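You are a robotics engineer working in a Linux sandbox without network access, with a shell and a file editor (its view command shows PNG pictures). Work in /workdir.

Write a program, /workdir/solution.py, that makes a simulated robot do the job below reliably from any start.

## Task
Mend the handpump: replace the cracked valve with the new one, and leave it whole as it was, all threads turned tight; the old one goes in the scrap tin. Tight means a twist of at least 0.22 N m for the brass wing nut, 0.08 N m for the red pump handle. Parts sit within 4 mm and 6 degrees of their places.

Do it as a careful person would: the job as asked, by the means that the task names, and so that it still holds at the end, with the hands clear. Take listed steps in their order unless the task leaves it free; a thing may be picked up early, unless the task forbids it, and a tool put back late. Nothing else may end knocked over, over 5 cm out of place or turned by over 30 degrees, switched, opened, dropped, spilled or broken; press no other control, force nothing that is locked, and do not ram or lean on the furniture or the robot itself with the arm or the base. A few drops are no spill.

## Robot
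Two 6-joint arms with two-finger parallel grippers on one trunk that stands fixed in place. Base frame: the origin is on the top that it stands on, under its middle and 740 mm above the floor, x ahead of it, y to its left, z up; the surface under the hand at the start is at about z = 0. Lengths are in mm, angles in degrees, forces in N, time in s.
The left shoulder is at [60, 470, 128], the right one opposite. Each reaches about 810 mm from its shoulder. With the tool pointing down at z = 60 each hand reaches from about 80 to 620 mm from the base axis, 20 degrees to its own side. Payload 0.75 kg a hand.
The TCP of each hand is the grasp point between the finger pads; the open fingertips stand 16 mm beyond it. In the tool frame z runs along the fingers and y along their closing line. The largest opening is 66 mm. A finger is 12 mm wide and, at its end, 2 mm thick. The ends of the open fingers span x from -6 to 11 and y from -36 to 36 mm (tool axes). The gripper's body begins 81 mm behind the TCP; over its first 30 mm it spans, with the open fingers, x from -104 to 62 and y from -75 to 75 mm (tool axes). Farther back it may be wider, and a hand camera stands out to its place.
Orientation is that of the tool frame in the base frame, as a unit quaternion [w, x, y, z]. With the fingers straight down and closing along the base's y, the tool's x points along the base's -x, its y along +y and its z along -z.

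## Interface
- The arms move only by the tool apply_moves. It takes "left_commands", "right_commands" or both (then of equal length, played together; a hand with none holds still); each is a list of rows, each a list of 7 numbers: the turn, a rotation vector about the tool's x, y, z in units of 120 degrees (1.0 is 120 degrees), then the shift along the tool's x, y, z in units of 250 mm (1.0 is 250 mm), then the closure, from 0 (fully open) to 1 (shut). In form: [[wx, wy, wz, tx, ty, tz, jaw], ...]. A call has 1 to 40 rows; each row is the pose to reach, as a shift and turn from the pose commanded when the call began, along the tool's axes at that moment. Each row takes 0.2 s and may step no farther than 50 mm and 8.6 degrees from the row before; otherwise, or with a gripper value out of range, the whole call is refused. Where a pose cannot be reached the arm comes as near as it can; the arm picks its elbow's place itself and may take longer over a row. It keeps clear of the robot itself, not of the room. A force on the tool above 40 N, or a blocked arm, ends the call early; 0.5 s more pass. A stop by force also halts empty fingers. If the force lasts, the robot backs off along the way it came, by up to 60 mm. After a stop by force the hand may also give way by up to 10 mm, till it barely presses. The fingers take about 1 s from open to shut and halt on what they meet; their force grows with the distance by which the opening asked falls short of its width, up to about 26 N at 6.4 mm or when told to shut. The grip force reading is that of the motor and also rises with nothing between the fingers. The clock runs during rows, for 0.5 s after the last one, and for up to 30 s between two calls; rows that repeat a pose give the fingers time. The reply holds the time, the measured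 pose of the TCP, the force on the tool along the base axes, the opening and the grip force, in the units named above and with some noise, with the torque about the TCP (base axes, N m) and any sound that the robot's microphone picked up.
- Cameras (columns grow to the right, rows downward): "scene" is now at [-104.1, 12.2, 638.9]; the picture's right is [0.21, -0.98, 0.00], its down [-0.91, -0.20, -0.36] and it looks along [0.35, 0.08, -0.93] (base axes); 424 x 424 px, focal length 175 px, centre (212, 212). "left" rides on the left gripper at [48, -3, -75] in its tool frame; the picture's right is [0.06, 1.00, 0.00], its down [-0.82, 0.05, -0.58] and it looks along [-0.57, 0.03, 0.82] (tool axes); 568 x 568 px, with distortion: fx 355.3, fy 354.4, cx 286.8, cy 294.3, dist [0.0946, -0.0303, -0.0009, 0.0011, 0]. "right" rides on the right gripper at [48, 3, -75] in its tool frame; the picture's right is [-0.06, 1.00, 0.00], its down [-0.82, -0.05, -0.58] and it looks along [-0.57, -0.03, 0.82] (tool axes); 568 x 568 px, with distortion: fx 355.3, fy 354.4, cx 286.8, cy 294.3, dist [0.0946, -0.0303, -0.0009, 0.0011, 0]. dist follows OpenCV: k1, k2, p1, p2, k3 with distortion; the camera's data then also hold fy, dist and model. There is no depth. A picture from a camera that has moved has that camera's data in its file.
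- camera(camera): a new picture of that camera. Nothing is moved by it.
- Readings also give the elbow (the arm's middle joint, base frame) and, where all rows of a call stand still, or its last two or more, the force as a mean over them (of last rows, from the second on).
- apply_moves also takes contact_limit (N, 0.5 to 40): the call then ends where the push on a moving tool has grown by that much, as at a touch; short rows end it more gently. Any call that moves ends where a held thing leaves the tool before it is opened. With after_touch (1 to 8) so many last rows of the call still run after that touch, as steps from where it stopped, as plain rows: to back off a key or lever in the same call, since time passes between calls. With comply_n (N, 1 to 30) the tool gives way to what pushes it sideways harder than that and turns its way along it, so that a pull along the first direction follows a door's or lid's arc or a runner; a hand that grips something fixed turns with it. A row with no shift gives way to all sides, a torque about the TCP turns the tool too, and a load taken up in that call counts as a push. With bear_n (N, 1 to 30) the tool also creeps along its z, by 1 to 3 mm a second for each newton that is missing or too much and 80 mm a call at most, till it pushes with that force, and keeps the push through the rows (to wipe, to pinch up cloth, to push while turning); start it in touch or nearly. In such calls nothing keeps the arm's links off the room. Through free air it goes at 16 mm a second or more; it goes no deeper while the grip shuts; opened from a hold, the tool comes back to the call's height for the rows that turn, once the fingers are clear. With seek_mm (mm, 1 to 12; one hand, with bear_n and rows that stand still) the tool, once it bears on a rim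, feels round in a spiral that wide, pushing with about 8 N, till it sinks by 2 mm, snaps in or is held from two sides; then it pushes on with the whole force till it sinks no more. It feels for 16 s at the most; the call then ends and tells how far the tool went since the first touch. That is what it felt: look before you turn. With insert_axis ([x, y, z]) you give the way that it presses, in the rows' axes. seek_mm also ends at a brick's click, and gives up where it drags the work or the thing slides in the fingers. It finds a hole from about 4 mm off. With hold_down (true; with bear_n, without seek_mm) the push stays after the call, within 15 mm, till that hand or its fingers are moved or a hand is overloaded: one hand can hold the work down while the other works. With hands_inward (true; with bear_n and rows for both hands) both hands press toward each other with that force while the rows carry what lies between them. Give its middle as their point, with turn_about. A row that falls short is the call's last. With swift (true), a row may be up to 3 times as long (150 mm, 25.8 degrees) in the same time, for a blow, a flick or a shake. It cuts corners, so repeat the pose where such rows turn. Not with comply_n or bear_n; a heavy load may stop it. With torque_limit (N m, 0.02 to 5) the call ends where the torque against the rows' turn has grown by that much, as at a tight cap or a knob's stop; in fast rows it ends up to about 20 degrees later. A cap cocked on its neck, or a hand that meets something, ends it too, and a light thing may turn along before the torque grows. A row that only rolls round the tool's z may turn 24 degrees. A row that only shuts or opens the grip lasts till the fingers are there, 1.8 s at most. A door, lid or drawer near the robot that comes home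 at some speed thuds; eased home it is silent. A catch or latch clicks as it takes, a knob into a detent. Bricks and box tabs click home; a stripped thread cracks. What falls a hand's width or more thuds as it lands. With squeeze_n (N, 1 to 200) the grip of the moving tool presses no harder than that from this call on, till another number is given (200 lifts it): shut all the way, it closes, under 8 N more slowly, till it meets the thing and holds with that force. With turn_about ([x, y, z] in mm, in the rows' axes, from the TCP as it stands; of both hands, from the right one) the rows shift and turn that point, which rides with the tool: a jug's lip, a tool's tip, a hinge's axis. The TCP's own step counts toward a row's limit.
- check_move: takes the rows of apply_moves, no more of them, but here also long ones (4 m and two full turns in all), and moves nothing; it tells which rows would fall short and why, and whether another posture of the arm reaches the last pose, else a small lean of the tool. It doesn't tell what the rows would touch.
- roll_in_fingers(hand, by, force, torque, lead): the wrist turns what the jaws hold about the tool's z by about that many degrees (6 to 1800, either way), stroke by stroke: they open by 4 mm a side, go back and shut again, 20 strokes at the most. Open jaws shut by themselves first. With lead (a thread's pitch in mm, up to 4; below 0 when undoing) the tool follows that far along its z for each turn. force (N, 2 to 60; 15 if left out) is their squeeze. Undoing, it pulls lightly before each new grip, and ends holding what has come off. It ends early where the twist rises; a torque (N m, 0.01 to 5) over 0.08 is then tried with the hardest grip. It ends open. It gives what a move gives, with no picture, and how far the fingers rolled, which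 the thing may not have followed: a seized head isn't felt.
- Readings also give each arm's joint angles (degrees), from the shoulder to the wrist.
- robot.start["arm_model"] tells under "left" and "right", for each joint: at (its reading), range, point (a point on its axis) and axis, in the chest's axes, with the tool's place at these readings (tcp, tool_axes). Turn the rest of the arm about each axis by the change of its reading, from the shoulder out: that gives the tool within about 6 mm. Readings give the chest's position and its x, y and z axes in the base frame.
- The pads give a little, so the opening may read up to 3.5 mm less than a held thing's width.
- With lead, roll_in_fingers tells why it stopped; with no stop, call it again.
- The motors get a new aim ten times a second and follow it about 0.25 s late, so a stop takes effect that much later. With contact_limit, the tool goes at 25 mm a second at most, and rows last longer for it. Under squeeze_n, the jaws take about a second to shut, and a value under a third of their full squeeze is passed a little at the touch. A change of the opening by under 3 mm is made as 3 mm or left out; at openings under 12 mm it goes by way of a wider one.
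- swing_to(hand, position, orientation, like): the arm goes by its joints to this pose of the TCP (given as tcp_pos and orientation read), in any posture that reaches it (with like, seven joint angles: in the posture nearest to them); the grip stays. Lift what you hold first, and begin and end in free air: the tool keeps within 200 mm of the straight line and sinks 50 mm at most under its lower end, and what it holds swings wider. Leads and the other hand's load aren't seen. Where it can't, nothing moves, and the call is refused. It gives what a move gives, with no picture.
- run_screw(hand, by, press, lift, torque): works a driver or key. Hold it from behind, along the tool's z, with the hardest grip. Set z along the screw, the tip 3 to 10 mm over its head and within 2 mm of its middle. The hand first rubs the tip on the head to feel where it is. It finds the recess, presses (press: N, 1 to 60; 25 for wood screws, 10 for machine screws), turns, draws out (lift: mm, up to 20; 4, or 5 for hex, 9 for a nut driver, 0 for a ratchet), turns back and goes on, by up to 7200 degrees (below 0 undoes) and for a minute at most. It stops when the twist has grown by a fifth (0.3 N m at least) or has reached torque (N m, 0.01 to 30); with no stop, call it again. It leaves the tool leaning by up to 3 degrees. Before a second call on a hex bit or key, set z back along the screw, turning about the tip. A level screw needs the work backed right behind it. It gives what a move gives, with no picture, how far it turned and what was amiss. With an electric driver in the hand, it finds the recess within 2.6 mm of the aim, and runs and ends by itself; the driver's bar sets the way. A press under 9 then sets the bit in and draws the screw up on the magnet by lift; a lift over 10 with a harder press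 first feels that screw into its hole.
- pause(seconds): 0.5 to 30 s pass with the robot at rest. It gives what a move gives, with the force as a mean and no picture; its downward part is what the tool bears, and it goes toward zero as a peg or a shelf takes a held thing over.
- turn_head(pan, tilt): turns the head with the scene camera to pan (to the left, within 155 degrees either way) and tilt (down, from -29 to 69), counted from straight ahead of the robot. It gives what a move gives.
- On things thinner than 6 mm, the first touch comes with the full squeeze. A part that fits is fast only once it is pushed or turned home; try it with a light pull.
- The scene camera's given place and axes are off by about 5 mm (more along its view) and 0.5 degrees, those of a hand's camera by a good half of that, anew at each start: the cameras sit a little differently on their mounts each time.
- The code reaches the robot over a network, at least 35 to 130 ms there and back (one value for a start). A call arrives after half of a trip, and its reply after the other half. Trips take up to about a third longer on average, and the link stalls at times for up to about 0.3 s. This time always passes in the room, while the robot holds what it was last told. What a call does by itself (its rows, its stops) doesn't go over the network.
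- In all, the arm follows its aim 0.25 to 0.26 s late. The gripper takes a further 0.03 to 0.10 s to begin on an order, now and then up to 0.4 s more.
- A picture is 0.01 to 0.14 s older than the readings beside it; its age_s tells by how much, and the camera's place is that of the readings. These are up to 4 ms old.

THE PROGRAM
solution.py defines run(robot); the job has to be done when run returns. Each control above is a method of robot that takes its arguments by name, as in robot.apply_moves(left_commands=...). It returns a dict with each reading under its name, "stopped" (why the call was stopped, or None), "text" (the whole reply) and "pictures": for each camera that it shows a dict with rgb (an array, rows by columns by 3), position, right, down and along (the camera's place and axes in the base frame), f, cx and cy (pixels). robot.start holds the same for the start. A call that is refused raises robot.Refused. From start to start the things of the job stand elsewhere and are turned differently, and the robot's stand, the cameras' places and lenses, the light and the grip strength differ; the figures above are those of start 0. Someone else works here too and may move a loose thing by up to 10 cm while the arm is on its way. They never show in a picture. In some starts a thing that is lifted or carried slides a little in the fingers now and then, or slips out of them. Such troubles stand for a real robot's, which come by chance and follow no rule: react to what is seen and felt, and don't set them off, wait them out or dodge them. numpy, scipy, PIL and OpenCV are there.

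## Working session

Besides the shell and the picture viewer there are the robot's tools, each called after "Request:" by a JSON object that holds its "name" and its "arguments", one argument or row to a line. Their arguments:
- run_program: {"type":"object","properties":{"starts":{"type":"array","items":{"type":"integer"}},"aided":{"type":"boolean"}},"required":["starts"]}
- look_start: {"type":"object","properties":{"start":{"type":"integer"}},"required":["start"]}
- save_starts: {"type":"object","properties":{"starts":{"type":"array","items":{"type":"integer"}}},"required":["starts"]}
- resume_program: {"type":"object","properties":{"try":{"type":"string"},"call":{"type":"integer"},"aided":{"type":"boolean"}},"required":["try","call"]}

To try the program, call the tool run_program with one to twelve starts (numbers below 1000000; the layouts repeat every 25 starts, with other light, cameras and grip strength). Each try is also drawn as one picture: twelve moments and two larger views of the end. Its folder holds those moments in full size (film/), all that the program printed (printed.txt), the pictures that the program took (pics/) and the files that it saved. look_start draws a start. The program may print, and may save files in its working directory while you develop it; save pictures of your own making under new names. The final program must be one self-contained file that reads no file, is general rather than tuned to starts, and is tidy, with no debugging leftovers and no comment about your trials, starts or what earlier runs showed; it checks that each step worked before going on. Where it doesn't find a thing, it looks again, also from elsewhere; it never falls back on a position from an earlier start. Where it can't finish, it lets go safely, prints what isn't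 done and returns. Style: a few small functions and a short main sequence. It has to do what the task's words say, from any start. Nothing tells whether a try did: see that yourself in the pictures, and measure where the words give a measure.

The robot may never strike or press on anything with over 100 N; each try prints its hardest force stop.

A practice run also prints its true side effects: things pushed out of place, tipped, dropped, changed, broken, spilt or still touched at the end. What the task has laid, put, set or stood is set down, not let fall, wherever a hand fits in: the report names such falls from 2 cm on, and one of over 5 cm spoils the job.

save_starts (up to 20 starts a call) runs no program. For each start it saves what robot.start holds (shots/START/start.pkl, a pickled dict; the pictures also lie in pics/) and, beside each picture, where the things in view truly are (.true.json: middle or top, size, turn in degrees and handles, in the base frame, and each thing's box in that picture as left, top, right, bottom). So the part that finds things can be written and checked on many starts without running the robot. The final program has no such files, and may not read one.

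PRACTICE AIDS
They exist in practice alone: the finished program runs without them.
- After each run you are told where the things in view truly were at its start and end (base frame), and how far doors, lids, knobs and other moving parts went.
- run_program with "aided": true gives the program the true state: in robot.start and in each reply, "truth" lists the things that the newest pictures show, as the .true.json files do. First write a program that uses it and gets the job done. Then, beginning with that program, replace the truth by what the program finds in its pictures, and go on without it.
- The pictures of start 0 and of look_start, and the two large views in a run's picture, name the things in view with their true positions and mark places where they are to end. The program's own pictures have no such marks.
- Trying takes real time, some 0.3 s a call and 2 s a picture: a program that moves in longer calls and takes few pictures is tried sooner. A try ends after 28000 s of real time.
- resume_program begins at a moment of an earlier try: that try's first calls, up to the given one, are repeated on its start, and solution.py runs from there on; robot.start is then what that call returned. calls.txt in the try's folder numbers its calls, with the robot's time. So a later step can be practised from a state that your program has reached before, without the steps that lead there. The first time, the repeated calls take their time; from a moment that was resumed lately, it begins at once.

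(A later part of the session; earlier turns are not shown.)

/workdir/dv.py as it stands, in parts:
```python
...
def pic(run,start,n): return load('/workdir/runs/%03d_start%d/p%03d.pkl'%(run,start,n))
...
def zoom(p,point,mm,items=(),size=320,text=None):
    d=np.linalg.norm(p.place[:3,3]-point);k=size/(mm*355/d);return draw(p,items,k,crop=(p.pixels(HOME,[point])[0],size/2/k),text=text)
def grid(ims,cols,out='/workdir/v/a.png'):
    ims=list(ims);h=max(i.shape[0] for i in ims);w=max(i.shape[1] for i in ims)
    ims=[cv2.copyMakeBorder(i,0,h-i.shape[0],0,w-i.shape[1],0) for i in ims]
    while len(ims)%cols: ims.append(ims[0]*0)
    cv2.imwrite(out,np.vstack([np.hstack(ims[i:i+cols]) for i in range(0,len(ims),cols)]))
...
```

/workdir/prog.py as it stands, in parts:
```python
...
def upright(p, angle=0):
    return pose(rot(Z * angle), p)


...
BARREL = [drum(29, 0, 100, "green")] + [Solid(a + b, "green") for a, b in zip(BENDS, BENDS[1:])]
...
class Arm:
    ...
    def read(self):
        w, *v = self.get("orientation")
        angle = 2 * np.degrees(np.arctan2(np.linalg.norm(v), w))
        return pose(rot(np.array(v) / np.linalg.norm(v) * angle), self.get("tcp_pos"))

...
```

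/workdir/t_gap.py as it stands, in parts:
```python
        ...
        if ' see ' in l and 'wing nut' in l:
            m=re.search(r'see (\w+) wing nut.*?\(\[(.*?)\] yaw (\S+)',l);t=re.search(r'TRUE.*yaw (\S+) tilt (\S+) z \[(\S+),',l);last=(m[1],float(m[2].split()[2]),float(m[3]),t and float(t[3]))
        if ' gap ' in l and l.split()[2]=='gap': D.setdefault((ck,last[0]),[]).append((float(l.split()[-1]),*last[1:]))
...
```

```bash
cd /workdir; for s in 53 55 56 57 58 59 60 61 62 63 64; do echo -n "$s: "; grep -a CHECKPOINT runs/036_start$s/log.txt | awk '{printf "%s@%d ",$NF,$1}'; echo; grep -a "TROUBLE" runs/036_start$s/log.txt | cut -c1-70 | head -5; done; cat src/f_look*
```

```text
53: 0@73 1@370 2@795 3@856 4@889 5@926 6@970 7@1062 8@1102 9@1186 10@1207 11@1585 end@2574 
55: 0@75 1@379 2@812 3@871 4@905 6@941 7@988 8@1039 9@1126 c@1146 end@1594 
56: 0@76 1@381 2@825 3@886 4@919 6@954 7@993 8@1046 9@1151 c@1172 end@1546 
57: 0@73 1@372 2@793 3@854 4@886 6@919 7@966 8@1009 9@1096 c@1116 end@1504 
58: 0@72 1@353 2@788 3@844 4@875 5@911 6@950 7@994 8@1065 9@1152 c@1172 end@1810 
59: 0@77 1@402 2@854 3@920 4@955 5@993 6@1043 7@1134 8@1197 9@1295 10@1317 11@1740 c@3110 d@3302 e@3396 
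60: 0@74 1@384 2@838 3@949 4@984 5@1021 6@1063 7@1107 8@1153 9@1232 10@1252 
 878.6 c651 TROUBLE the piston slipped from the right hand p[ -1.   -0
1268.9 c981 TROUBLE the left wing nut slipped from the left hand p[-27
1273.9 c987 TROUBLE no hand can get at the left wing nut p[ 64.8 231.5
1273.9 c988 TROUBLE no hand can get at the left wing nut p[ 64.8 231.5
1273.9 c989 TROUBLE no hand can get at the left wing nut p[ 64.8 231.5
61: 0@77 1@391 2@844 3@907 4@942 5@977 6@1022 7@1066 8@1130 9@1219 10@1242 11@1627 12@2808 
2530.6 c2011 TROUBLE the left wing nut is not to be seen on its stud p
2589.3 c2058 TROUBLE the left wing nut is not to be seen on its stud p
2649.5 c2107 TROUBLE the left wing nut is not to be seen on its stud p
62: 0@77 1@379 2@800 3@861 4@895 5@931 6@974 7@1029 8@1175 9@1258 10@1279 11@1663 12@2450 
1117.1 c847 TROUBLE the barrel is not in its seat p[ -0.5  -1.3 133.9]
63: 0@72 1@381 2@794 3@851 4@884 5@918 6@961 
 997.0 c756 TROUBLE the left hand leans on something p[-94.7  28.2  30
1012.7 c758 TROUBLE the left hand met something p[-95.7  29.8  39.4] s
1028.9 c760 TROUBLE the left hand met something p[-96.3  31.6  39. ] s
1044.3 c762 TROUBLE the left hand met something p[-96.3  31.7  38.8] s
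1059.5 c764 TROUBLE the left hand met something p[-96.4  32.4  38.7] s
64: 0@75 1@375 2@829 3@894 4@928 5@965 6@1008 7@1053 8@1094 9@1197 10@1219 11@1627 12@2943 
 745.8 c539 TROUBLE the right wing nut is not to be seen on its stud p
# ---------------------------------------------------------------- looking

REST = {"left": tool((0, 250, 300), 45, 10), "right": tool((170, -480, 300), -60, 10)}

# Views of the pump: side, lean, distance and the height looked at.
VIEWS = {"left": [(50, 15, 320, 130), (90, 45, 300, 80), (90, 55, 210, 80), (70, 35, 240, 130), (70, 15, 210, 130),
                  (10, 0, 260, 130), (-20, 15, 190, 130)],
         "right": [(-55, 10, 320, 130), (-85, 45, 260, 130), (-70, 55, 220, 80), (-40, 55, 260, 80),
                   (-55, 20, 210, 130), (-25, 15, 210, 130)]}

# High views of the top: the point looked at, side and lean.
LOOKOUTS = {"left": [((-40, 160, 0), 30, -10), ((130, -20, 0), 70, -18), ((-70, 40, 0), 60, -5), ((60, 200, 0), 70, -15),
                     ((-110, 220, 0), 0, -5), ((130, -150, 0), 110, 0)],
            "right": [((-40, -290, 0), -25, -10), ((140, -160, 0), -60, -15), ((260, -330, 0), -110, -15),
                      ((-70, -260, 0), -50, 0), ((0, -380, 0), -10, -15)]}


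def rest(arm):
    if arm.misses(REST[arm.name]) > 40:
        arm.travel(REST[arm.name])


def make_way(arm, bench):
    for other in bench.arms:
        if other is not arm:
            rest(other)


def find_pump(arm):
    """Look over the middle of the top for the red handle on its green body."""
    for target in ([160, 60, 130], [200, 140, 130], [200, -40, 130], [300, 60, 130]):
        picture = arm.look(target, 50, 10, 380)
        guesses = [upright(p * [1, 1, 0], a) for p in picture.blobs("red", 220, 400, 4000) for a in range(-90, 90, 10)]
        T, share, doubt = picture.spot(guesses, PUMP, [3, 3, 10, 15, 15, 15], rough=FAR)
        note("find_pump", len(guesses), share, P(T))  # dev
        if share > .65:
            arm.pump = upright(T[:3, 3] * [1, 1, 0], yaw(T))
            return arm.correct(picture, T, HOME, doubt)
    raise Trouble("the pump was not found")


def calibrate(arm):
    seen = sum(arm.learn(arm.look(Z * height, *view), PUMP) for *view, height in VIEWS[arm.name])
    note("calibrated", arm.name, seen, arm.error.ravel(), P(arm.origin()))  # dev
    if seen < 4:
        raise Trouble(f"the {arm.name} hand cannot see the pump well enough")


def spread(T, doubt):
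    """The covariance, in T's axes, of turns and shifts that are in doubt along the pump's axes."""
    axes = carry(pose(T[:3, :3].T))
    return axes @ np.diag(np.square(doubt)) @ axes.T


def levelled(T):
    return upright(T[:3, 3], yaw(T)) if tilt(T) < 8 else T


def locate(picture, part, expected, doubt, others=()):
    """The pose of a part that should be about where expected, if the picture shows it. Nuts and handle may have spun."""
    search = part.shape, spread(expected, doubt), [*others, (HOME, part.around)]
    T, share, _ = picture.spot([expected], *search)
    spins = [expected @ upright(Z * up, a) for a in range(0, 180, 10) for up in (0, -2, 2)
             if part.period == 180 and tilt(expected) < 20]
    for guesses in spins, *([shift(expected, d)] for d in np.r_[np.eye(3), -np.eye(3)] * doubt[3:] * 3):
        if share < .8:
            other, its_share, _ = picture.spot(guesses, *search)
            if its_share > share + .06:
                T, share = other, its_share
    note("see", part.name, share, gap(expected, T), P(T), tru(part.name, T[:3, 3]))  # dev
    spun = yaw(inv(expected) @ T)
    return T @ upright([0, 0, 0], wrap(spun, part.period) - spun) if share > .5 else None


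def see(arm, part, others=(), doubt=(1, 1, 15, 4, 4, 1)):
    """Measure a part that should be about where it was; tells whether it is there."""
    T = locate(arm.picture(), part, part.pose, doubt, others)
    if T is not None:
        part.pose = levelled(T)
    return T is not None


def guesses(picture, bench, part):
    """For each patch of the part's colour and each way of resting there: its poses, turned all round, and what hides it."""
    solid = max((solid for solid in part.shape if solid.colour), key=lambda solid: np.ptp(solid.points, axis=0)[:2].prod())
    area = np.sort(np.ptp(solid.points, axis=0))[1:].prod()
    known = [(other.pose, other.shape) for other in bench.parts if other is not part]
    for level in {0, BASE_TOP, part.seat[2, 3]}:
        for rest in part.rests:
            middle = apply(rest, solid.points.mean(0))
            for blob in picture.blobs(solid.colour, level + middle[2], area / 5, area * 4)[:6]:
                if (level == 0 or np.linalg.norm(blob[:2]) < 85) and picture.shows(HOME, blob[None], known):
                    angles = range(0, part.period if abs(rest[2, 2]) > .99 else 360, 15)
                    yield [upright(blob, a) @ shift(rest, -middle) for a in angles], part.around if level > BASE_TOP else BASE


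def has_room(bench, part, T):
    """Whether a part can be at T without sinking into the pump's foot or into a known thing."""
    others = [(HOME, BASE[:2]), *((other.pose, other.shape) for other in bench.parts if other is not part)]
    return part.over_seat(T) or all(solid.distance(apply(inv(place) @ T, part.dots)) > -4 for place, shape in others for solid in shape)


def recognise(picture, bench, part, least=.65):
    """Look for a part all over a picture, upright or fallen; tells whether it was found."""
    best = 0
    for poses, around in guesses(picture, bench, part):
        T, share, _ = picture.spot(poses, part.shape, spread(poses[0], [2, 2, 15, 15, 15, 2]), [(HOME, around)], FAR)
        note("spot", part.name, share, picture.cover(T, part.shape), picture.shows(T, part.dots).mean(), P(T), tru(part.name, T[:3, 3]))  # dev
        worth = picture.cover(T, part.shape) * (share - .45)
        if share > least and worth > best and has_room(bench, part, T) and picture.shows(T, part.dots).mean() > .65:
            best, part.pose = worth, levelled(T)
    return best > 0


def look_out(arm, lookout):
    arm.travel(arm.view(*lookout, 390))
    return arm.picture()


def find(arm, bench, part):
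    """Look for a part from where the hand is, then from high up: first near where it was, then all over the top."""
    pictures, views = [arm.picture()], [(hand, lookout) for hand in bench.arms for lookout in LOOKOUTS[hand.name]]
    for hand, lookout in sorted(views, key=lambda v: np.linalg.norm(v[1][0] - part.pose[:3, 3]) + 200 * (v[0] is not arm)):
        if recognise(pictures[-1], bench, part):
            break
        make_way(hand, bench)
        pictures.append(look_out(hand, lookout))
    else:
        if not any(recognise(picture, bench, part, .5) for picture in pictures):
            raise Trouble(f"the {part.name} was not found")
    note("found", part.name, P(part.pose), tru(part.name, part.pose[:3, 3]))  # dev
    make_way(arm, bench)


def chart(bench, pictures):
    """Note where most pictures show neither the bare top nor a known thing, and lay the leaflet's foot into that."""
    grid = np.moveaxis(np.mgrid[-200:480:8., -520:480:8., 0:1][..., 0], 0, -1)
    top, known = grid.reshape(-1, 3), [(HOME, bench.fixed), *((part.pose, [part.bulk]) for part in bench.parts)]
    votes = sum((picture.has("wood", HOME, top) - .5) * picture.shows(HOME, top, known) for picture in pictures)
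    bare = np.sign(votes).reshape(grid.shape[:2])
    bare *= cv2.erode(np.abs(bare), None)
    rim = (bare < 0) & (cv2.dilate(bare, None) > 0)
    bench.clutter = np.vstack([grid[rim] + Z * z for z in (5, 35)])

    def best_at(angle):
        near = (grid[:71, :71] - grid[35, 35]) @ rot(Z * angle)
        outside = (np.abs(near) - LEAFLET[0].points.max(0))[..., :2].max(2)
        match = cv2.filter2D(bare, -1, np.sign(outside) * (np.abs(outside) < 24) * (near[..., 0] < 30), borderType=0)
        return match.max(), upright(top[match.argmax()], angle)

    bench.leaflet = placed(max(map(best_at, range(-40, 41, 2)), key=lambda fit: fit[0])[1], LEAFLET)[0]
    note("leaflet", bench.leaflet.points.round().tolist())  # dev


def survey(left, right):
    """Learn where the pump, the new valve and the tin are, and how each arm errs."""
    find_pump(left)
    pictures = {}
    for arm in (left, right):
        calibrate(arm)
        pictures[arm] = [look_out(arm, lookout) for lookout in LOOKOUTS[arm.name]]
        rest(arm)
        right.pump = right.pump if arm is right else left.origin()
    bench = Bench(left, right)
    for arm, part in ((left, bench.new), (right, bench.tin)):
        if not any(recognise(picture, bench, part) for picture in pictures[arm]):
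            find(arm, bench, part)
    chart(bench, pictures[left] + pictures[right])
    return bench
```

```bash
cd /workdir; ./lg 36 62 "PIC|see barrel" 200 7 8 | head -34; cat dv.py; cat src/c_pict*
```

```text
1037.2 c758 PIC 108 left
1037.2 c758 see barrel 0.82 [0.05 -0.12 -0.11 -0.94 0.3 -0.03] ([43.3 -152.1 0.1] yaw -34.4 t0.1) T[barrel [22, -138, 50] yaw -125.0 t0 z [0.0, 100.0]]
1056.7 c771 PIC 109 right
1056.7 c771 see barrel 0.76 [0.4 0.25 -2.27 -0.07 -0.97 -0.04] ([1.2 -0. 54.6] yaw -1.9 t0.3) T[barrel [-24, -1, 105] yaw -89.0 t0 z [55.0, 155.0]]
1060.0 c775 PIC 110 right
1060.0 c775 see barrel 0.79 [-0.87 0.02 -0.08 0.42 -1.01 0.96] ([-0.3 -0.8 44.2] yaw -0.2 t0.9) T[barrel [-25, -1, 94] yaw -87.0 t0 z [44.0, 144.0]]
1067.0 c784 PIC 111 right
1067.0 c784 see barrel 0.76 [-0.02 -0.03 -3.08 0.05 -0.16 0.05] ([0.4 -0.2 43.6] yaw -3.1 t0.1) T[barrel [-25, -1, 93] yaw -87.0 t1 z [43.0, 143.0]]
1068.5 c786 PIC 112 right
1068.5 c786 see barrel 0.78 [0.03 -0.28 -4.53 0.25 0.08 -0.43] ([-0.1 0.4 42.6] yaw -4.5 t0.4) T[barrel [-25, -2, 92] yaw -84.0 t1 z [42.0, 143.0]]
1081.2 c802 PIC 113 right
1081.2 c802 see barrel 0.65 [1.53 0.05 -0.92 0.49 0.51 0.32] ([-0.2 -3.9 42. ] yaw -1.0 t0.6) T[barrel [-26, -6, 91] yaw -79.0 t2 z [39.0, 143.0]]
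1082.6 c804 PIC 114 right
1082.6 c804 see barrel 0.79 [1.81 -0.65 10.73 0.74 2.83 0.35] ([1.5 4.1 45.8] yaw 10.8 t2.4) T[barrel [-24, -2, 95] yaw -79.0 t3 z [42.0, 148.0]]
1087.7 c810 PIC 115 right
1087.7 c810 see barrel 0.77 [0.45 -0.12 -3.62 0.38 0.64 -0.02] ([0.4 0.6 43.5] yaw -3.5 t0.5) T[barrel [-25, 1, 93] yaw -90.0 t1 z [42.0, 144.0]]
1092.4 c816 PIC 116 right
1092.4 c816 see barrel 0.70 [0.28 -0.06 -4.86 -0.18 0.04 0.22] ([-0.3 -0.2 43.6] yaw -5.1 t0.4) T[barrel [-26, -1, 93] yaw -86.0 t1 z [42.0, 143.0]]
1100.3 c826 PIC 117 right
1100.3 c826 see barrel 0.69 [-0.33 -0.14 -5.61 0.01 0.28 0.18] ([-1.1 0.1 44.3] yaw -5.6 t0.3) T[barrel [-26, -3, 94] yaw -81.0 t1 z [43.0, 144.0]]
1115.3 c845 PIC 118 right
1115.3 c845 see barrel 0.75 [0.97 0.22 -0.46 0.26 -1.55 -0.11] ([0.6 -5.3 36.2] yaw -0.8 t0.1) T[barrel [-24, -8, 85] yaw -76.0 t2 z [34.0, 137.0]]
1117.1 c847 PIC 119 right
1117.1 c847 see barrel 0.76 [-0.92 -0.45 10.21 1.87 -3.48 -0.28] ([2.2 -7.2 36. ] yaw 9.8 t1.0) T[barrel [-24, -7, 85] yaw -76.0 t0 z [35.0, 135.0]]
1131.3 c856 PIC 120 left
1131.3 c856 see barrel 0.78 [-0.06 -0.36 4.61 0.07 6.72 -1.26] ([1.2 -0.6 34.7] yaw 14.4 t0.4) T[barrel [-24, -7, 85] yaw -76.0 t0 z [35.0, 135.0]]
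1150.2 c868 PIC 121 right
1150.2 c868 see barrel 0.63 [-1.94 0.9 1.48 -0.13 -4.82 0.54] ([-1.5 -5.2 53.4] yaw 1.5 t2.4) T[barrel [-26, -2, 103] yaw -90.0 t1 z [52.0, 155.0]]
1158.4 c878 PIC 122 right
1158.4 c878 see barrel 0.75 [0.58 -0.14 -2.83 0.45 0.83 0.38] ([1.7 -1.8 45.1] yaw -2.6 t0.4) T[barrel [-24, -1, 94] yaw -91.0 t1 z [44.0, 145.0]]
1163.0 c884 PIC 123 right
1163.0 c884 see barrel 0.73 [-0.05 -0.03 1.65 -0.83 0.57 0.08] ([-1.1 0.6 43.7] yaw 1.9 t0.1) T[barrel [-26, 0, 93] yaw -88.0 t1 z [43.0, 143.0]]
1164.4 c886 PIC 124 right
1164.4 c886 see barrel 0.85 [-0.15 0.17 -0.55 0.27 0.08 -0.13] ([1. 0.6 43.3] yaw -0.5 t0.1) T[barrel [-24, 1, 93] yaw -90.0 t1 z [42.0, 143.0]]
# offline helpers
from prog import *
import prog,pickle,glob,os
prog.LOG[0]=open('/dev/null','w')
def load(f):
    d=pickle.load(open(f,'rb'));p=Picture(d['data'],d['place'],[(d['tool'],fingers(d['width']))],d['gains']);p.rgb=d['data']['rgb'];p.d=d;p.tag=f.split('/')[-2][4:]+' '+f[-7:-4];return p
def pic(run,start,n): return load('/workdir/runs/%03d_start%d/p%03d.pkl'%(run,start,n))
def draw(p,items=(),k=1.,flip=True,crop=None,text=None):
    im=cv2.resize(p.rgb[:,:,::-1],None,fx=k,fy=k,interpolation=cv2.INTER_CUBIC if k>1 else cv2.INTER_AREA)
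    for n,(T,shape) in enumerate(items):
        Q,_,_=p.outline(T,shape,[it for j,it in enumerate(items) if j!=n],step=5/k)
        for u in p.pixels(T,Q): cv2.circle(im,tuple((((u+.5)*k-.5)*16).astype(int)),12,[(255,0,255),(255,255,0),(0,255,255)][n%3],-1,cv2.LINE_AA,4)
    if crop is not None:
        c,h=crop;c=(np.array(c)*k).astype(int);h=int(round(h*k));im=cv2.copyMakeBorder(im,h,h,h,h,0);c=c.clip(0,len(im)-2*h);im=im[c[1]:c[1]+2*h,c[0]:c[0]+2*h]
    im=np.ascontiguousarray(im[::-1,::-1] if flip else im);cv2.putText(im,p.tag if text is None else text,(4,16),0,.5,(0,255,255),1);return im
def zoom(p,point,mm,items=(),size=320,text=None):
    d=np.linalg.norm(p.place[:3,3]-point);k=size/(mm*355/d);return draw(p,items,k,crop=(p.pixels(HOME,[point])[0],size/2/k),text=text)
def grid(ims,cols,out='/workdir/v/a.png'):
    ims=list(ims);h=max(i.shape[0] for i in ims);w=max(i.shape[1] for i in ims)
    ims=[cv2.copyMakeBorder(i,0,h-i.shape[0],0,w-i.shape[1],0) for i in ims]
    while len(ims)%cols: ims.append(ims[0]*0)
    cv2.imwrite(out,np.vstack([np.hstack(ims[i:i+cols]) for i in range(0,len(ims),cols)]))
def seen(run,start,call,what):
    import re
    L=open('/workdir/runs/%03d_start%d/log.txt'%(run,start)).read().split('\n')
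    i=[k for k,l in enumerate(L) if ' see ' in l and what in l and int(l.split()[1][1:])>=call][0]
    n=int([l for l in L[:i] if ' PIC ' in l][-1].split()[3]);m=re.search(r'\(\[(.*?)\] yaw (\S+)',L[i])
    return pic(run,start,n),upright([float(v) for v in m.group(1).split()],float(m.group(2)))
if __name__=='__main__':
    import sys
    a=sys.argv[1:];k=float(a[0]);cols=int(a[1]);run=int(a[2]);ims=[]
    for x in a[3:]:
        if ':' in x: s,x=x.split(':')
        lo,_,hi=x.partition('-');ims+=[draw(pic(run,int(s),n),k=k) for n in range(int(lo),int(hi or lo)+1)]
    grid(ims,cols)
# ---------------------------------------------------------------- pictures

# Hue, its spread, and the least and most saturation.
HUES = {"green": (135, 42, .2, 1), "red": (0, 12, .45, 1), "brass": (34, 21, .5, 1), "orange": (24, 13, .5, 1),
        "patina": (120, 35, .13, .45), "wood": (40, 18, .22, .5), "steel": (0, 181, 0, .15)}
NEAR, FAR = (20, 12, 8), (45, 30, 20, 12, 8)  # how many pixels off a fit looks for a colour's edge, step by step


def balance(rgb):
    """Channel gains that give the wooden top, which fills much of this picture, its own colour."""
    hue, purity, value = cv2.split(cv2.cvtColor(rgb.astype(np.float32), cv2.COLOR_RGB2HSV))
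    wood = rgb[(hue > 15) & (hue < 75) & (purity > .1) & (purity < .45) & (value > np.median(value))]
    return np.float32([1.12, 1.01, .8] / np.median(wood / wood.mean(1, keepdims=True), 0))


class Picture:
    def __init__(self, data, place, in_front, gains):
        self.place, self.in_front = place, in_front
        self.focus, self.centre = np.array([data["f"], data["fy"]]), np.array([data["cx"], data["cy"]])
        self.dist = np.array(data["dist"], float)
        self.smooth = cv2.GaussianBlur(data["rgb"].astype(np.float32) * gains, (0, 0), .7)
        hue, purity, value = cv2.split(cv2.cvtColor(self.smooth + 3, cv2.COLOR_RGB2HSV))
        masks = {name: (np.abs(wrap(hue - h)) < spread) & (least <= purity) & (purity <= most)
                 for name, (h, spread, least, most) in HUES.items()}
        for name in ("steel", "wood"):
            masks[name] &= value > .35 * np.median(value)
        self.masks = {name: cv2.GaussianBlur(np.float32(mask), (0, 0), 1.5) for name, mask in masks.items()}

    def pixels(self, T, points):
        """Where the points of a thing at pose T show."""
        p = apply(inv(self.place) @ T, points)
        x, y = np.moveaxis(p[..., :2] / np.maximum(p[..., 2:], 1), -1, 0)
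        k1, k2, p1, p2, k3 = self.dist
        r = np.minimum(x * x + y * y, 1.8)
        g = 1 + r * (k1 + r * (k2 + r * k3))
        return np.stack([x * g + 2 * p1 * x * y + p2 * (r + 2 * x * x),
                         y * g + 2 * p2 * x * y + p1 * (r + 2 * y * y)], -1) * self.focus + self.centre

    def blobs(self, colour, height, least, most):
        """Where patches of a colour lie if they are at this height; least and most bound their area in mm²."""
        _, _, stats, middles = cv2.connectedComponentsWithStats(np.uint8(self.masks[colour] > .5))
        K = np.array([[self.focus[0], 0, self.centre[0]], [0, self.focus[1], self.centre[1]], [0, 0, 1]])
        rays = np.c_[cv2.undistortPoints(middles[:, None], K, self.dist)[:, 0], np.ones(len(middles))] @ self.place[:3, :3].T
        depth = (height - self.place[2, 3]) / rays[:, 2]
        area = stats[:, 4] * (depth / self.focus[0]) ** 2
        return [self.place[:3, 3] + rays[i] * depth[i] for i in np.argsort(-area)
                if i and 0 < depth[i] < 800 and least < area[i] < most]

    def has(self, colour, T, points):
        return cv2.remap(self.masks[colour], np.float32([self.pixels(T, points)]), None, cv2.INTER_LINEAR)[0]

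    def cover(self, T, shape):
        """How many more pixels of a shape at pose T have its own colours than not."""
        lead = 0
        for colour in {solid.colour for solid in shape} - {""}:
            inside = np.zeros(self.masks[colour].shape, np.uint8)
            for solid in shape:
                if solid.colour == colour:
                    cv2.fillConvexPoly(inside, cv2.convexHull(np.int32(self.pixels(T, solid.points).clip(-999, 1999).round())), 1)
            lead += cv2.countNonZero(inside) * (2 * cv2.mean(self.masks[colour], inside)[0] - 1)
        return lead

    def shows(self, T, points, others=()):
        """Which points lie in the picture with none of the (pose, shape) others before them."""
        at = self.pixels(T, points)
        seen = ((at > 4) & (at < len(self.smooth) - 5)).all(1)
        for place, shape in [*self.in_front, *others]:
            eye, there = apply(inv(place), self.place[:3, 3]), apply(inv(place) @ T, points)
            for solid in shape:
                seen[seen] = ~solid.hides(eye, there[seen])
        return seen

    def outline(self, T, shape, others, step=4):
        """Points on a shape's visible edges, their outward normals in the picture and the colour inside."""
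        eye, points, normals, colours = apply(inv(T), self.place[:3, 3]), [], [], []
        for solid in shape:
            front = solid.faces @ np.r_[eye, 1] > 0
            rim = front[:, 0] != front[:, 1]
            use = rim | front[:, 0] & solid.sharp
            ends, at = solid.ends[use], self.pixels(T, solid.ends[use])
            length = np.cumsum(np.r_[0, np.linalg.norm(at[:, 1] - at[:, 0], axis=1).clip(1e-3, 600)])
            i, part = np.divmod(np.interp(np.arange(step / 2, length[-1], step), length, range(len(length))), 1)
            i = i.astype(int)
            along = ends[i, 1] - ends[i, 0]
            p = ends[i, 0] + along * part[:, None]
            normal = (self.pixels(T, p + along * .01) - self.pixels(T, p))[:, ::-1] * [1, -1]
            outward = (normal * (self.pixels(T, p) - self.pixels(T, solid.points.mean(0)))).sum(1)
            points.append(p)
            normals.append(normal * (np.sign(outward) / (np.linalg.norm(normal, axis=1) + 1e-12))[:, None])
            colours.append(np.where(rim[use][i], solid.colour, ""))
        points, normals, colours = map(np.concatenate, (points, normals, colours))
        seen = self.shows(T, points, [(T, shape), *others])
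        return points[seen], normals[seen], colours[seen]

    def edges(self, at, normals, reach, colours=None):
        """How far along each normal the picture has an edge (given colours: where that colour ends)."""
        steps = np.arange(-reach - 1, reach + 1.1, .5 if colours is None else 1)
        line = at[:, None] + normals[:, None] * steps[:, None]

        def sample(image, rows):
            return sum(cv2.remap(image, np.float32(line + k * normals[:, None, ::-1] * [1, -1])[rows], None,
                                 cv2.INTER_LINEAR, borderMode=cv2.BORDER_REPLICATE) for k in (-1.5, 0, 1.5)) / 3

        if colours is None:
            profile = sample(self.smooth, slice(None))
            slope = np.linalg.norm(profile[:, 2:] - profile[:, :-2], axis=2)
        else:
            slope = np.zeros((len(at), len(steps) - 2))
            for colour in set(colours) - {""}:
                profile = sample(self.masks[colour], colours == colour)
                slope[colours == colour] = 25 * (profile[:, :-2] - profile[:, 2:]).clip(0)
        before, middle, after, steps = slope[:, :-2], slope[:, 1:-1], slope[:, 2:], steps[2:-2]
        peak = middle * (middle >= after) * (middle > before)
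        best = np.arange(len(at)), np.argmax(np.sqrt(peak) * np.exp(-.75 * (steps / reach) ** 2), 1)
        fine = (before - after)[best] / np.minimum((before + after - 2 * middle)[best], -1e-6) / 2
        return np.where(peak[best] > 4, steps[best[1]] + fine * (steps[1] - steps[0]), np.nan)

    def fit(self, T, shape, doubt, others=(), rough=()):
        """Lay a shape on its edges, starting at pose T, which may be off by doubt (a nudge or its covariance).

        Gives the pose, the share of the shape's edges that were found, and the covariance that they alone leave."""
        start, prior = T, np.linalg.inv(doubt if np.ndim(doubt) == 2 else np.diag(np.square(doubt)))
        for i, reach in enumerate([*rough, 6, 4, 3, 2, 2]):
            points, normals, colours = self.outline(T, shape, others)
            if len(points) < 10:
                return start, 0, None
            at, step = self.pixels(T, points), np.zeros(6)
            miss = np.nan_to_num(self.edges(at, normals, reach, colours if i < len(rough) else None), nan=1e3)
            J = np.stack([((self.pixels(T @ nudge(e), points) - at) * normals).sum(1) * 1e3 for e in np.eye(6) * 1e-3], 1)
            for k in range(6):
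                weight = 1 / (1 + ((miss - J @ step) / (reach / min(k + 1, 4))) ** 2) ** 2 / (2 + reach ** 2 / 4)
                firm = J.T @ (J * weight[:, None])
                step = np.linalg.solve(firm + prior, J.T @ (weight * miss) - prior @ gap(start, T))
            T = T @ nudge(step)
        return T, (np.abs(miss - J @ step) < 1).sum() / max(len(miss), 30), np.linalg.inv(firm + 1e-6 * np.eye(6))

    def spot(self, guesses, shape, doubt, others=(), rough=NEAR):
        """The best fit that starts from one of the guesses that lie best on the shape's colours."""
        best = sorted(guesses, key=lambda T: -self.cover(T, shape))[:3] if len(guesses) > 3 else guesses
        return max((self.fit(T, shape, doubt, others, r) for T in best for r in ((), rough)),
                   key=lambda found: found[1], default=(HOME, 0, None))
```

```bash
cd /workdir; cat > t_bar.py <<'EOF'
from dv import *
ims=[]
for n,T in ((109,upright([1.2,0,54.6],-1.9)),(112,upright([0,.4,42.6],-4.5)),(117,upright([-1.1,.1,44.3],-5.6)),(119,upright([0,0,35],14))):
    p=pic(36,62,n);ims.append(zoom(p,np.array([-15,0,95.]),220,[(T,BARREL)],size=520))
grid(ims,2)
EOF
python3 t_bar.py
```

```text
(no output)
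```

View /workdir/v/a.png

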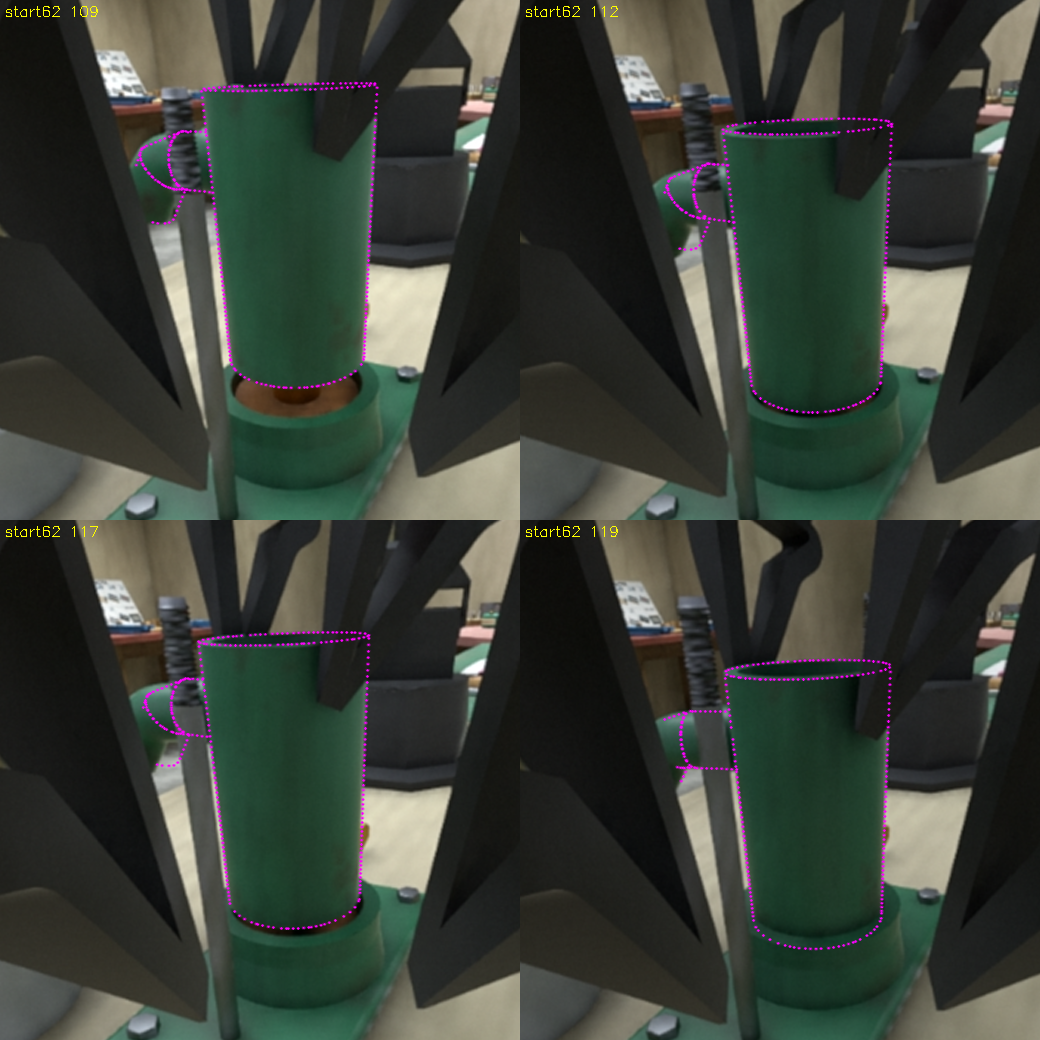

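```bash
cd /workdir; grep -a "  tighten" runs/036_start62/log.txt | tail -64 | head -44 | sed -E 's/p\[[^]]*\]//; s/side //; s/lean //; s/TRUE.*yaw/ T/; s/tilt.*//; s/ +/ /g; s/tighten//' | cut -c1-120; ./lg 36 58 "barrel" 170 7 8 | tail -3
```

```text
2376.5 c1977  -18.00 342.07 -10 47 F[-1.4, 0.6, 0.1] M[-0.18, 0.08, 0.29] w16.3/32.3 T -162.0 
2377.3 c1978  -19.50 340.65 -12 47 F[3.1, 8.1, 0.4] M[-0.31, -0.05, 0.79] w16.5/31.9 T -163.0 
2378.1 c1979  -19.50 340.74 -11 47 F[-1.7, 0.2, -0.1] M[-0.09, -0.12, 0.37] w16.3/31.6 T -163.0 
2378.8 c1980  -19.50 340.63 -11 47 F[-1.2, 0.7, 0.3] M[-0.12, -0.1, 0.35] w16.3/32.2 T -163.0 
2379.6 c1981  -19.50 340.63 -11 47 F[-2.2, -0.1, 0.5] M[-0.15, -0.04, 0.35] w16.3/32.6 T -163.0 
2400.7 c1997  -1.50 -1.53 91 48 F[-2.3, 3.9, -0.8] M[-0.03, -0.07, 0.02] w16.7/32.2 T -96.0 
2401.5 c1998  -3.00 -2.94 89 48 F[-2.1, 3.0, -0.2] M[0.11, -0.17, 0.18] w16.7/32.0 T -97.0 
2402.2 c1999  -4.50 -4.50 88 48 F[-2.2, 1.1, -2.5] M[0.03, -0.18, 0.22] w16.7/32.1 T -99.0 
2403.0 c2000  -6.00 -5.81 86 48 F[-2.0, 3.2, -1.1] M[-0.08, -0.13, 0.17] w16.7/31.6 T -99.0 
2404.0 c2001  -7.50 -7.19 85 48 F[-2.1, 2.9, -0.5] M[0.12, -0.09, 0.14] w16.7/32.6 T -101.0 
2404.8 c2002  -9.00 -8.61 84 48 F[-2.5, 3.0, -1.3] M[0.0, -0.22, 0.2] w16.8/31.9 T -102.0 
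2405.6 c2003  -10.50 -10.04 82 48 F[-2.8, 6.1, 0.7] M[0.08, -0.19, 0.18] w16.8/32.2 T -103.0 
2406.4 c2004  -12.00 -11.71 81 48 F[-2.8, 3.1, -0.2] M[0.1, -0.14, 0.16] w16.8/31.9 T -104.0 
2407.1 c2005  -13.50 -13.11 79 48 F[-1.5, 2.8, -0.5] M[-0.03, -0.16, 0.18] w16.8/32.2 T -106.0 
2407.9 c2006  -19.50 -19.12 73 49 F[-2.7, -1.1, -1.9] M[0.06, -0.11, 0.17] w16.8/32.2 T -108.0 
2408.7 c2007  -25.50 -25.24 67 49 F[-3.0, 1.3, -1.9] M[-0.01, -0.1, 0.17] w16.8/32.0 T -108.0 
2409.5 c2008  -31.50 -31.37 61 48 F[-2.2, -1.1, -2.8] M[0.05, -0.01, 0.03] w16.5/31.5 T -108.0 
2410.3 c2009  -37.50 -37.59 55 48 F[-2.8, -1.3, -3.3] M[-0.02, -0.09, 0.11] w16.0/32.2 T -108.0 
2411.1 c2010  -43.50 -42.93 49 48 F[-2.4, 1.4, -2.6] M[-0.05, -0.02, 0.31] w16.0/32.2 T -108.0 
2411.8 c2011  -45.00 -44.72 47 48 F[-3.4, 1.8, -3.6] M[-0.08, -0.02, 0.37] w16.0/31.9 T -108.0 
2412.6 c2012  -45.00 -44.88 47 48 F[-3.2, 4.2, -2.2] M[-0.1, -0.08, 0.28] w16.0/32.0 T -108.0 
2413.4 c2013  -46.50 -46.40 46 48 F[-2.3, 3.1, -1.8] M[-0.09, -0.14, 0.53] w16.0/32.1 T -108.0 
2414.2 c2014  -46.50 -46.50 46 48 F[-0.6, 2.6, -3.2] M[-0.02, 0.01, 0.3] w16.0/32.0 T -108.0 
2415.0 c2015  -48.00 -47.50 44 48 F[-3.5, 2.2, -3.4] M[-0.18, -0.13, 0.56] w16.2/31.8 T -109.0 
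2415.7 c2016  -48.00 -47.60 44 48 F[-3.7, 1.1, -3.8] M[-0.07, -0.02, 0.27] w16.2/32.0 T -109.0 
2416.5 c2017  -49.50 -49.18 43 48 F[-4.4, 2.7, -4.3] M[-0.31, -0.14, 0.56] w16.2/32.1 T -110.0 
2417.3 c2018  -49.50 -49.27 43 48 F[-4.4, 1.8, -3.1] M[-0.16, 0.01, 0.3] w16.2/31.8 T -110.0 
2418.1 c2019  -51.00 -50.39 41 48 F[-4.9, -0.7, -4.3] M[-0.15, -0.19, 0.6] w16.2/32.4 T -111.0 
2418.9 c2020  -51.00 -50.63 41 48 F[-4.1, -0.7, -5.3] M[-0.03, -0.11, 0.36] w16.2/32.2 T -112.0 
2419.7 c2021  -51.00 -50.63 41 48 F[-4.3, -0.8, -5.6] M[-0.08, -0.09, 0.3] w16.2/31.6 T -112.0 
2420.5 c2022  -52.50 -52.11 40 48 F[-5.0, 2.1, -4.3] M[-0.25, -0.22, 0.59] w16.2/31.9 T -113.0 
2421.3 c2023  -52.50 -52.28 40 48 F[-2.8, 1.6, -3.9] M[-0.1, -0.03, 0.32] w16.2/31.5 T -113.0 
2422.1 c2024  -54.00 -53.61 38 48 F[-4.1, 0.7, -3.7] M[0.08, -0.17, 0.63] w16.2/32.1 T -114.0 
2422.8 c2025  -54.00 -53.81 38 48 F[-4.2, -0.9, -4.0] M[0.05, -0.1, 0.42] w16.2/31.8 T -114.0 
2423.6 c2026  -54.00 -53.94 38 48 F[-3.6, 0.7, -3.6] M[-0.06, -0.06, 0.35] w16.2/32.1 T -115.0 
2424.4 c2027  -55.50 -54.97 37 49 F[-5.2, -0.4, -5.7] M[-0.34, -0.13, 0.64] w16.2/32.1 T -116.0 
2425.2 c2028  -55.50 -55.36 37 49 F[-2.3, 3.6, -2.8] M[-0.2, 0.03, 0.37] w16.2/32.3 T -116.0 
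2426.0 c2029  -55.50 -55.60 36 48 F[-1.9, 0.9, -5.6] M[-0.35, 0.05, 0.4] w16.2/31.5 T -116.0 
2426.8 c2030  -55.50 -55.64 37 48 F[-0.9, 0.5, -6.6] M[-0.31, 0.02, 0.34] w16.2/32.3 T -116.0 
2427.5 c2031  -57.00 -56.84 35 48 F[-3.4, 5.6, -3.5] M[-0.28, -0.19, 0.66] w16.3/32.3 T -117.0 
2428.3 c2032  -57.00 -56.94 35 48 F[-1.9, 5.2, -1.4] M[0.04, -0.17, 0.38] w16.3/32.2 T -117.0 
2429.2 c2033  -57.00 -57.20 35 48 F[-2.1, 2.5, -7.0] M[-0.18, 0.11, 0.28] w16.3/31.8 T -118.0 
2430.0 c2034  -58.50 -58.21 34 48 F[-4.5, 3.8, -4.1] M[-0.32, -0.19, 0.65] w16.3/32.1 T -119.0 
2430.8 c2035  -58.50 -58.37 33 48 F[-4.0, 3.4, -2.7] M[-0.02, -0.22, 0.42] w16.3/32.0 T -119.0 
1064.4 c838 see barrel 0.82 [-0.17 -0.19 -0.7 -0.49 0.24 -0.36] ([0. -0.5 35.1] yaw -0.7 t0.8) T[barrel [-25, -4, 85] yaw -80.0 t0 z [35.0, 135.0]]
1064.4 c838 insert barrel (0, 0) ([0.5 -0.8 35.5] yaw -0.0 t0.5) T[barrel [-25, -4, 85] yaw -80.0 t0 z [35.0, 135.0]]
1065.9 c840 see barrel 0.83 [-0.46 -0.41 -1.4 -0.9 -0.05 -0.39] ([-0.4 -0.8 35.1] yaw -1.4 t0.6) T[barrel [-25, -5, 85] yaw -80.0 t0 z [35.0, 135.0]]
```

```bash
cd /workdir; for s in 61 64; do python3 - <<EOF
src=open('st.py').read().replace('x[:230]','re.sub(r"(-?\\\\d+:-?\\\\d+,){9,}((-?\\\\d+:-?\\\\d+,){4})",r"...\\\\2",x)[:150]')
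import sys;sys.argv=['st','36','$s','11','13','D','-24']
exec(src)
EOF
echo; done
```

```text
2171 r gap1.0 seen18 T-162/147 side8 w16.6 ...50:-173,36:-173,33:-173,42:-173, ->1.00 s-22 M0.32 w16.2
2195.3 c1662 STEP right strokes 30
2211 l gap0.4 seen173 T-6/147 side89 w38.9 ...12:-52,10:-52,-7:-52,-22:-51, ->0.81 s6 M-0.17 w32.1
2280 l gap0.4 seen130 T-50/147 side46 w38.6 ...13:-58,-24:-57,-14:-56,-27:-56, ->0.67 s-0 M-0.25 w32.1
2323 l gap0.4 seen138 T-42/147 side54 w38.9 ...12:-61,13:-61,-1:-61,-19:-61, ->0.63 s-1 M-0.16 w33.4
2377 l gap0.4 seen119 T-61/147 side35 w38.6 ...-3:-65,-3:-65,-12:-65,-13:-65, ->0.65 s-1 M-0.11 w34.9
2418 l gap0.5 seen114 T-65/147 side30 w38.9 ...6:-68,10:-68,-2:-68,-3:-68, ->0.59 s-2 M-0.09 w35.5
2452 l gap0.5 seen111 T-68/147 side27 w38.9 ...17:-71,15:-71,-14:-70,-9:-70, ->0.41 s-1 M-0.03 w36.5
2489 l gap0.5 seen109 T-70/147 side25 w38.9 ...25:-73,22:-73,15:-73,-31:-73, ->0.67 s-1 M-0.18 w37.2
2530.6 c2011 TROUBLE the left wing nut is not to be seen on its stud p[ 171. -483.2 291.4]
2546 r gap0.9 seen6 T-173/147 side8 w16.8 ...103:-174,64:-174,53:-174,49:-174, ->1.56 s-23 M0.34 w16.2
2564.3 c2041 STEP right strokes 1
2589.3 c2058 TROUBLE the left wing nut is not to be seen on its stud p[ 169.4 -480.6 289.9
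2604 r gap0.8 seen4 T-174/147 side8 w16.8 ...108:-175,60:-175,47:-176,47:-176, ->1.48 s-24 M0.57 w16.2
2624.0 c2090 STEP right strokes 1
2649.5 c2107 TROUBLE the left wing nut is not to be seen on its stud p[ 169.5 -482. 292.8]
2665 r gap0.9 seen3 T-176/147 side8 w16.8 ...89:-176,52:-176,44:-176,39:-176, ->1.19 s-25 M0.43 w16.0
2683.8 c2138 STEP right strokes 1
2706 l gap0.4 seen107 T-73/147 side23 w38.6 ...30:-75,26:-75,22:-75,16:-75, ->0.67 s-1 M0.19 w38.0
2738 l gap0.3 seen105 T-75/147 side95 w16.6 ...71:-88,36:-88,34:-88,37:-88, ->1.00 s65 M0.31 w16.2
2771.9 c2228 STEP left strokes 2
2787 r gap1.0 seen3 T-177/147 side8 w16.8 ...119:-177,69:-177,64:-177,61:-178, ->2.00 s-26 M0.5 w16.2
2808.1 c2262 STEP right strokes 1
2808.1 c2262 CHECKPOINT 12

2330 r gap-0.1 seen50 T-130/147 side-34 w38.8 ...-2:-132,5:-132,-4:-132,-24:-132, ->0.89 s-76 M-0.07 w16.4
2353.2 c1918 STEP right strokes 0
2368 l gap0.4 seen85 T-96/147 side85 w16.7  ->p[ s95 M-0.01 w16.7
2378 l gap1.1 seen88 T-91/147 side2 w38.8  ->p[ s95 M-0.08 w38.8
2401 r gap1.4 seen78 T-102/147 side-6 w38.8 ...30:-160,30:-160,20:-160,20:-160, ->0.85 s-83 M0.04 w38.4
2443 r gap-0.1 seen20 T-160/147 side8 w16.4 ...60:-174,39:-174,55:-174,38:-174, ->1.11 s-22 M0.29 w16.1
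2476.4 c2037 STEP right strokes 2
2494 l gap0.4 seen-179 T2/147 side98 w38.8 ...13:-27,11:-27,1:-27,1:-27, ->0.78 s33 M-0.17 w31.3
2528 l gap0.3 seen152 T-27/147 side68 w38.8 ...14:-57,11:-57,12:-57,-11:-57, ->0.52 s2 M-0.23 w31.6
2584 l gap0.4 seen123 T-56/147 side38 w38.8 ...-17:-60,-4:-60,-11:-59,-17:-59, ->0.59 s-1 M-0.25 w32.9
2622 l gap0.4 seen122 T-59/147 side38 w38.8 ...5:-63,-2:-63,-19:-63,-20:-63, ->0.81 s-2 M-0.21 w33.5
2655 l gap0.5 seen117 T-62/147 side33 w38.8 ...14:-65,12:-65,7:-65,-7:-65, ->0.74 s-2 M0.12 w33.2
2686 l gap0.5 seen115 T-65/147 side31 w38.8 ...-23:-66,-14:-66,-5:-66,-17:-66, ->0.50 s-2 M-0.2 w35.0
2718 l gap0.5 seen114 T-66/147 side30 w38.8 ...-2:-68,11:-68,-10:-68,-6:-68, ->0.52 s-1 M-0.08 w35.3
2750 l gap0.9 seen112 T-68/147 side28 w38.8 ...-15:-71,2:-71,-2:-71,-7:-71, ->0.59 s-0 M-0.1 w36.3
2778.0 c2364 STEP left strokes 0
2796 r gap-0.1 seen5 T-174/147 side-80 w38.8  ->p[ s4 M-0.01 w2.8
2807 r gap-0.2 seen-174 T-174/147 side-80 w38.8  ->p[ s7 M-0.19 w17.1
2829 l gap0.5 seen108 T-71/147 side25 w38.8 ...-22:-73,5:-73,13:-73,1:-73, ->0.74 s-2 M-0.05 w36.0
2856 l gap0.3 seen106 T-73/147 side95 w16.4 ...70:-102,36:-102,34:-103,39:-103, ->1.00 s50 M0.26 w16.1
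2910.6 c2494 STEP left strokes 2
2928 r gap-0.3 seen-175 T-174/147 side8 w16.7 ...80:-174,60:-174,56:-175,54:-175, ->1.70 s-23 M0.44 w16.4
2943.7 c2525 STEP right strokes 1
2943.7 c2525 CHECKPOINT 12
```

```bash
cd /workdir; cat t_phase.py; for s in 53 55 56 57 59 61 62 64; do echo -n "$s "; grep -a "on stud" runs/036_start$s/log.txt | sed -E 's/.*on stud//; s/tilt [0-9.]+//g' | tr '\n' '|' | cut -c1-230; echo; done
```

```text
# z(yaw) of nuts from the rounded truth in the logs: bounds on the yaw at which the foot stands at 147.0
import sys,re,numpy as np
r=int(sys.argv[1])
for s in sys.argv[2:]:
    ck=-1;rows={}
    for l in open('runs/%03d_start%s/log.txt'%(r,s)):
        if "CHECKPOINT" in l: ck={"a":0,"b":6,"c":10}.get(l.split()[-1],int(l.split()[-1]) if l.split()[-1].isdigit() else 11)
        m=re.search(r'TRUE\[nut \[(\S+), (\S+), (\S+)\] yaw (\S+) tilt (\S+) z \[([\d.]+), ([\d.]+)\]',l)
        if not m: continue
        x,y,c,yw,t,f,top=map(float,m.groups())
        if abs(x)>2 or abs(abs(y)-60)>2 or t>1 or not 145<f<152: continue
        rows.setdefault(('L' if y>0 else 'R','off' if ck<5 else 'on'),[]).append((yw,f,c,top))
    for k,v in rows.items():
        v=np.array(v);u=np.degrees(np.unwrap(np.radians(v[:,0])))
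        ref=u[0] if k[1]=='off' else u[-1]
        u=u-ref+ (v[0,0] if k[1]=='off' else v[-1,0])
        z=u*1.25/360
        out=[]
        for col in (1,2,3):
            lo,hi=(v[:,col]-.5-z).max(),(v[:,col]+.5-z).min()
            zz=(v[0,0] if k[1]=='off' else v[-1,0])*1.25/360
            out.append('%.2f..%.2f'%(lo+zz,hi+zz))
        print(s,k,len(v),'yaw',v[0,0] if k[1]=='off' else v[-1,0],'foot/centre/top there',out)
53  ([  0.4  59.4 154.5] yaw 90.9 ) TRUE[nut [0, 60, 165] yaw -90.0  z [154.0, 177.0]]| ([ -0.3 -60.8 154.5] yaw 93.2 ) TRUE[nut [0, -60, 165] yaw -90.0  z [154.0, 177.0]]|

55  ([  2.1  58.3 156.2] yaw 92.4 ) TRUE[nut [2, 58, 168] yaw -89.0  z [156.0, 180.0]]| ([  1.   56.8 156.2] yaw 91.4 ) TRUE[nut [1, 56, 168] yaw -90.0  z [156.0, 180.0]]| ([  0.7  56.  156.6] yaw 91.4 ) TRUE[nut [1, 56, 168] yaw -88

56  ([  0.7  59.2 154.2] yaw 91.4 ) TRUE[nut [0, 60, 165] yaw -94.0  z [154.0, 177.0]]|

57  ([  0.1  59.9 154.6] yaw 91.0 ) TRUE[nut [0, 60, 166] yaw -91.0  z [154.0, 177.0]]|

59  ([ -0.2  59.3 154.1] yaw 90.9 ) TRUE[nut [0, 60, 165] yaw -89.0  z [154.0, 177.0]]| ([ -0.4 -60.4 154.1] yaw 94.9 ) TRUE[nut [0, -60, 165] yaw -85.0  z [154.0, 177.0]]|

61  ([ -0.1  59.4 154.1] yaw 91.2 ) TRUE[nut [0, 60, 165] yaw -90.0  z [154.0, 177.0]]| ([ -0.1 -60.7 154.5] yaw 93.0 ) TRUE[nut [0, -60, 166] yaw -87.0  z [154.0, 177.0]]|

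62  ([  0.6  60.  154. ] yaw 91.7 ) TRUE[nut [0, 60, 166] yaw -89.0  z [154.0, 177.0]]| ([ -0.6 -60.4 154.6] yaw 94.1 ) TRUE[nut [0, -60, 166] yaw -88.0  z [154.0, 178.0]]|

64  ([  0.6  59.9 154.4] yaw 91.7 ) TRUE[nut [0, 60, 166] yaw -90.0  z [154.0, 177.0]]| ([  0.3 -59.5 153.6] yaw 93.5 ) TRUE[nut [0, -60, 165] yaw -86.0  z [154.0, 177.0]]|
```

```bash
cd /workdir; for s in 61 64 62; do python3 - <<EOF | grep " r gap" | head -40 | grep -a ":" | head -5 | tail -3
src=open('st.py').read().replace('x[:230]','x[:520]')
import sys;sys.argv=['st','36','$s','11','13','D']
exec(src)
EOF
echo; done
```

```text
2065 r gap0.9 seen-85 T94/148 side11 w38.4 9:92,10:90,7:89,7:83,7:77,4:70,7:64,7:58,7:52,12:46,7:40,6:34,6:28,4:22,2:16,0:7,STOP((right hand): the held s-79 M-0.04 T-19/147)  ->0.07 s-79 M-0.04 w25.4
2092 r gap0.9 seen160 T-20/147 side-13 w16.8 6:-21,4:-23,10:-24,6:-31,9:-37,11:-43,4:-49,4:-55,5:-62,5:-67,2:-73,2:-80,3:-85,5:-90, ->0 s-82 M0.07 w16.8
2115 r gap1.2 seen93 T-90/147 side9 w38.4 6:-91,7:-93,11:-95,6:-101,7:-107,8:-113,10:-119,9:-125,7:-131,17:-137,21:-139,21:-140,21:-141,21:-143,15:-144,25:-146,26:-147,26:-149,30:-150,31:-151,34:-153,17:-153,34:-154,12:-154,31:-155,37:-155,21:-156,35:-157,9:-157,34:-157,25:-158,18:-158,19:-158,9:-158,34:-158,29:-158,35:-159,32:-159,32:-159,29:-159,36:-160,8:-160,40:-160,26:-160,46:-161,26:-161,27:-161,36:-161,33:-162,21:-162,40:-162,21:-162,33:-162,10:-162, ->0.85 s-83 M0.18 w38.6

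1986 r gap1.8 seen94 T-85/148 side10 w38.8 8:-86,9:-88,5:-89,11:-95,8:-102,10:-107,6:-113,7:-119,9:-125,6:-131,6:-137,11:-143,9:-149,8:-155,11:-161,7:-167,10:-173,8:-177, ->0 s-81 M0.09 w38.8
2011 r gap2.0 seen2 T-177/148 side8 w16.7 8:-178,8:-180,7:179,8:173,11:167,7:161,8:155,9:149,7:142,6:136,6:130,12:124,9:118,7:112,5:106,6:100,4:94,7:92, ->0 s-83 M0.07 w16.7
2036 r gap1.6 seen-87 T92/148 side9 w38.8 8:90,8:89,8:87,5:81,8:76,7:69,6:63,10:57,9:52,9:45,9:39,6:33,5:27,7:22,6:16,5:9,11:3,6:1, ->0.04 s-82 M0.05 w38.8

1985 r gap2.2 seen5 T-175/148 side8 w16.8 5:-177,8:-179,7:-180,5:174,5:168,4:162,3:156,8:150,2:144,6:138,4:132,7:126,3:120,2:114,4:108,4:102,2:96,6:94, ->0 s-83 M0.04 w16.8
2008 r gap1.9 seen-86 T94/148 side10 w38.6 4:92,8:91,8:89,5:83,6:77,0:72,9:66,6:59,6:53,9:47,6:41,4:35,10:29,8:23,10:18,5:11,4:5,5:1, ->0 s-83 M0.07 w38.6
2031 r gap1.4 seen179 T1/147 side5 w16.8 8:0,7:-2,8:-3,9:-9,6:-15,5:-21,8:-27,11:-33,8:-39,6:-45,6:-51,3:-58,9:-64,5:-70,7:-76,6:-81,11:-86, ->0.04 s-82 M0.11 w16.8
```

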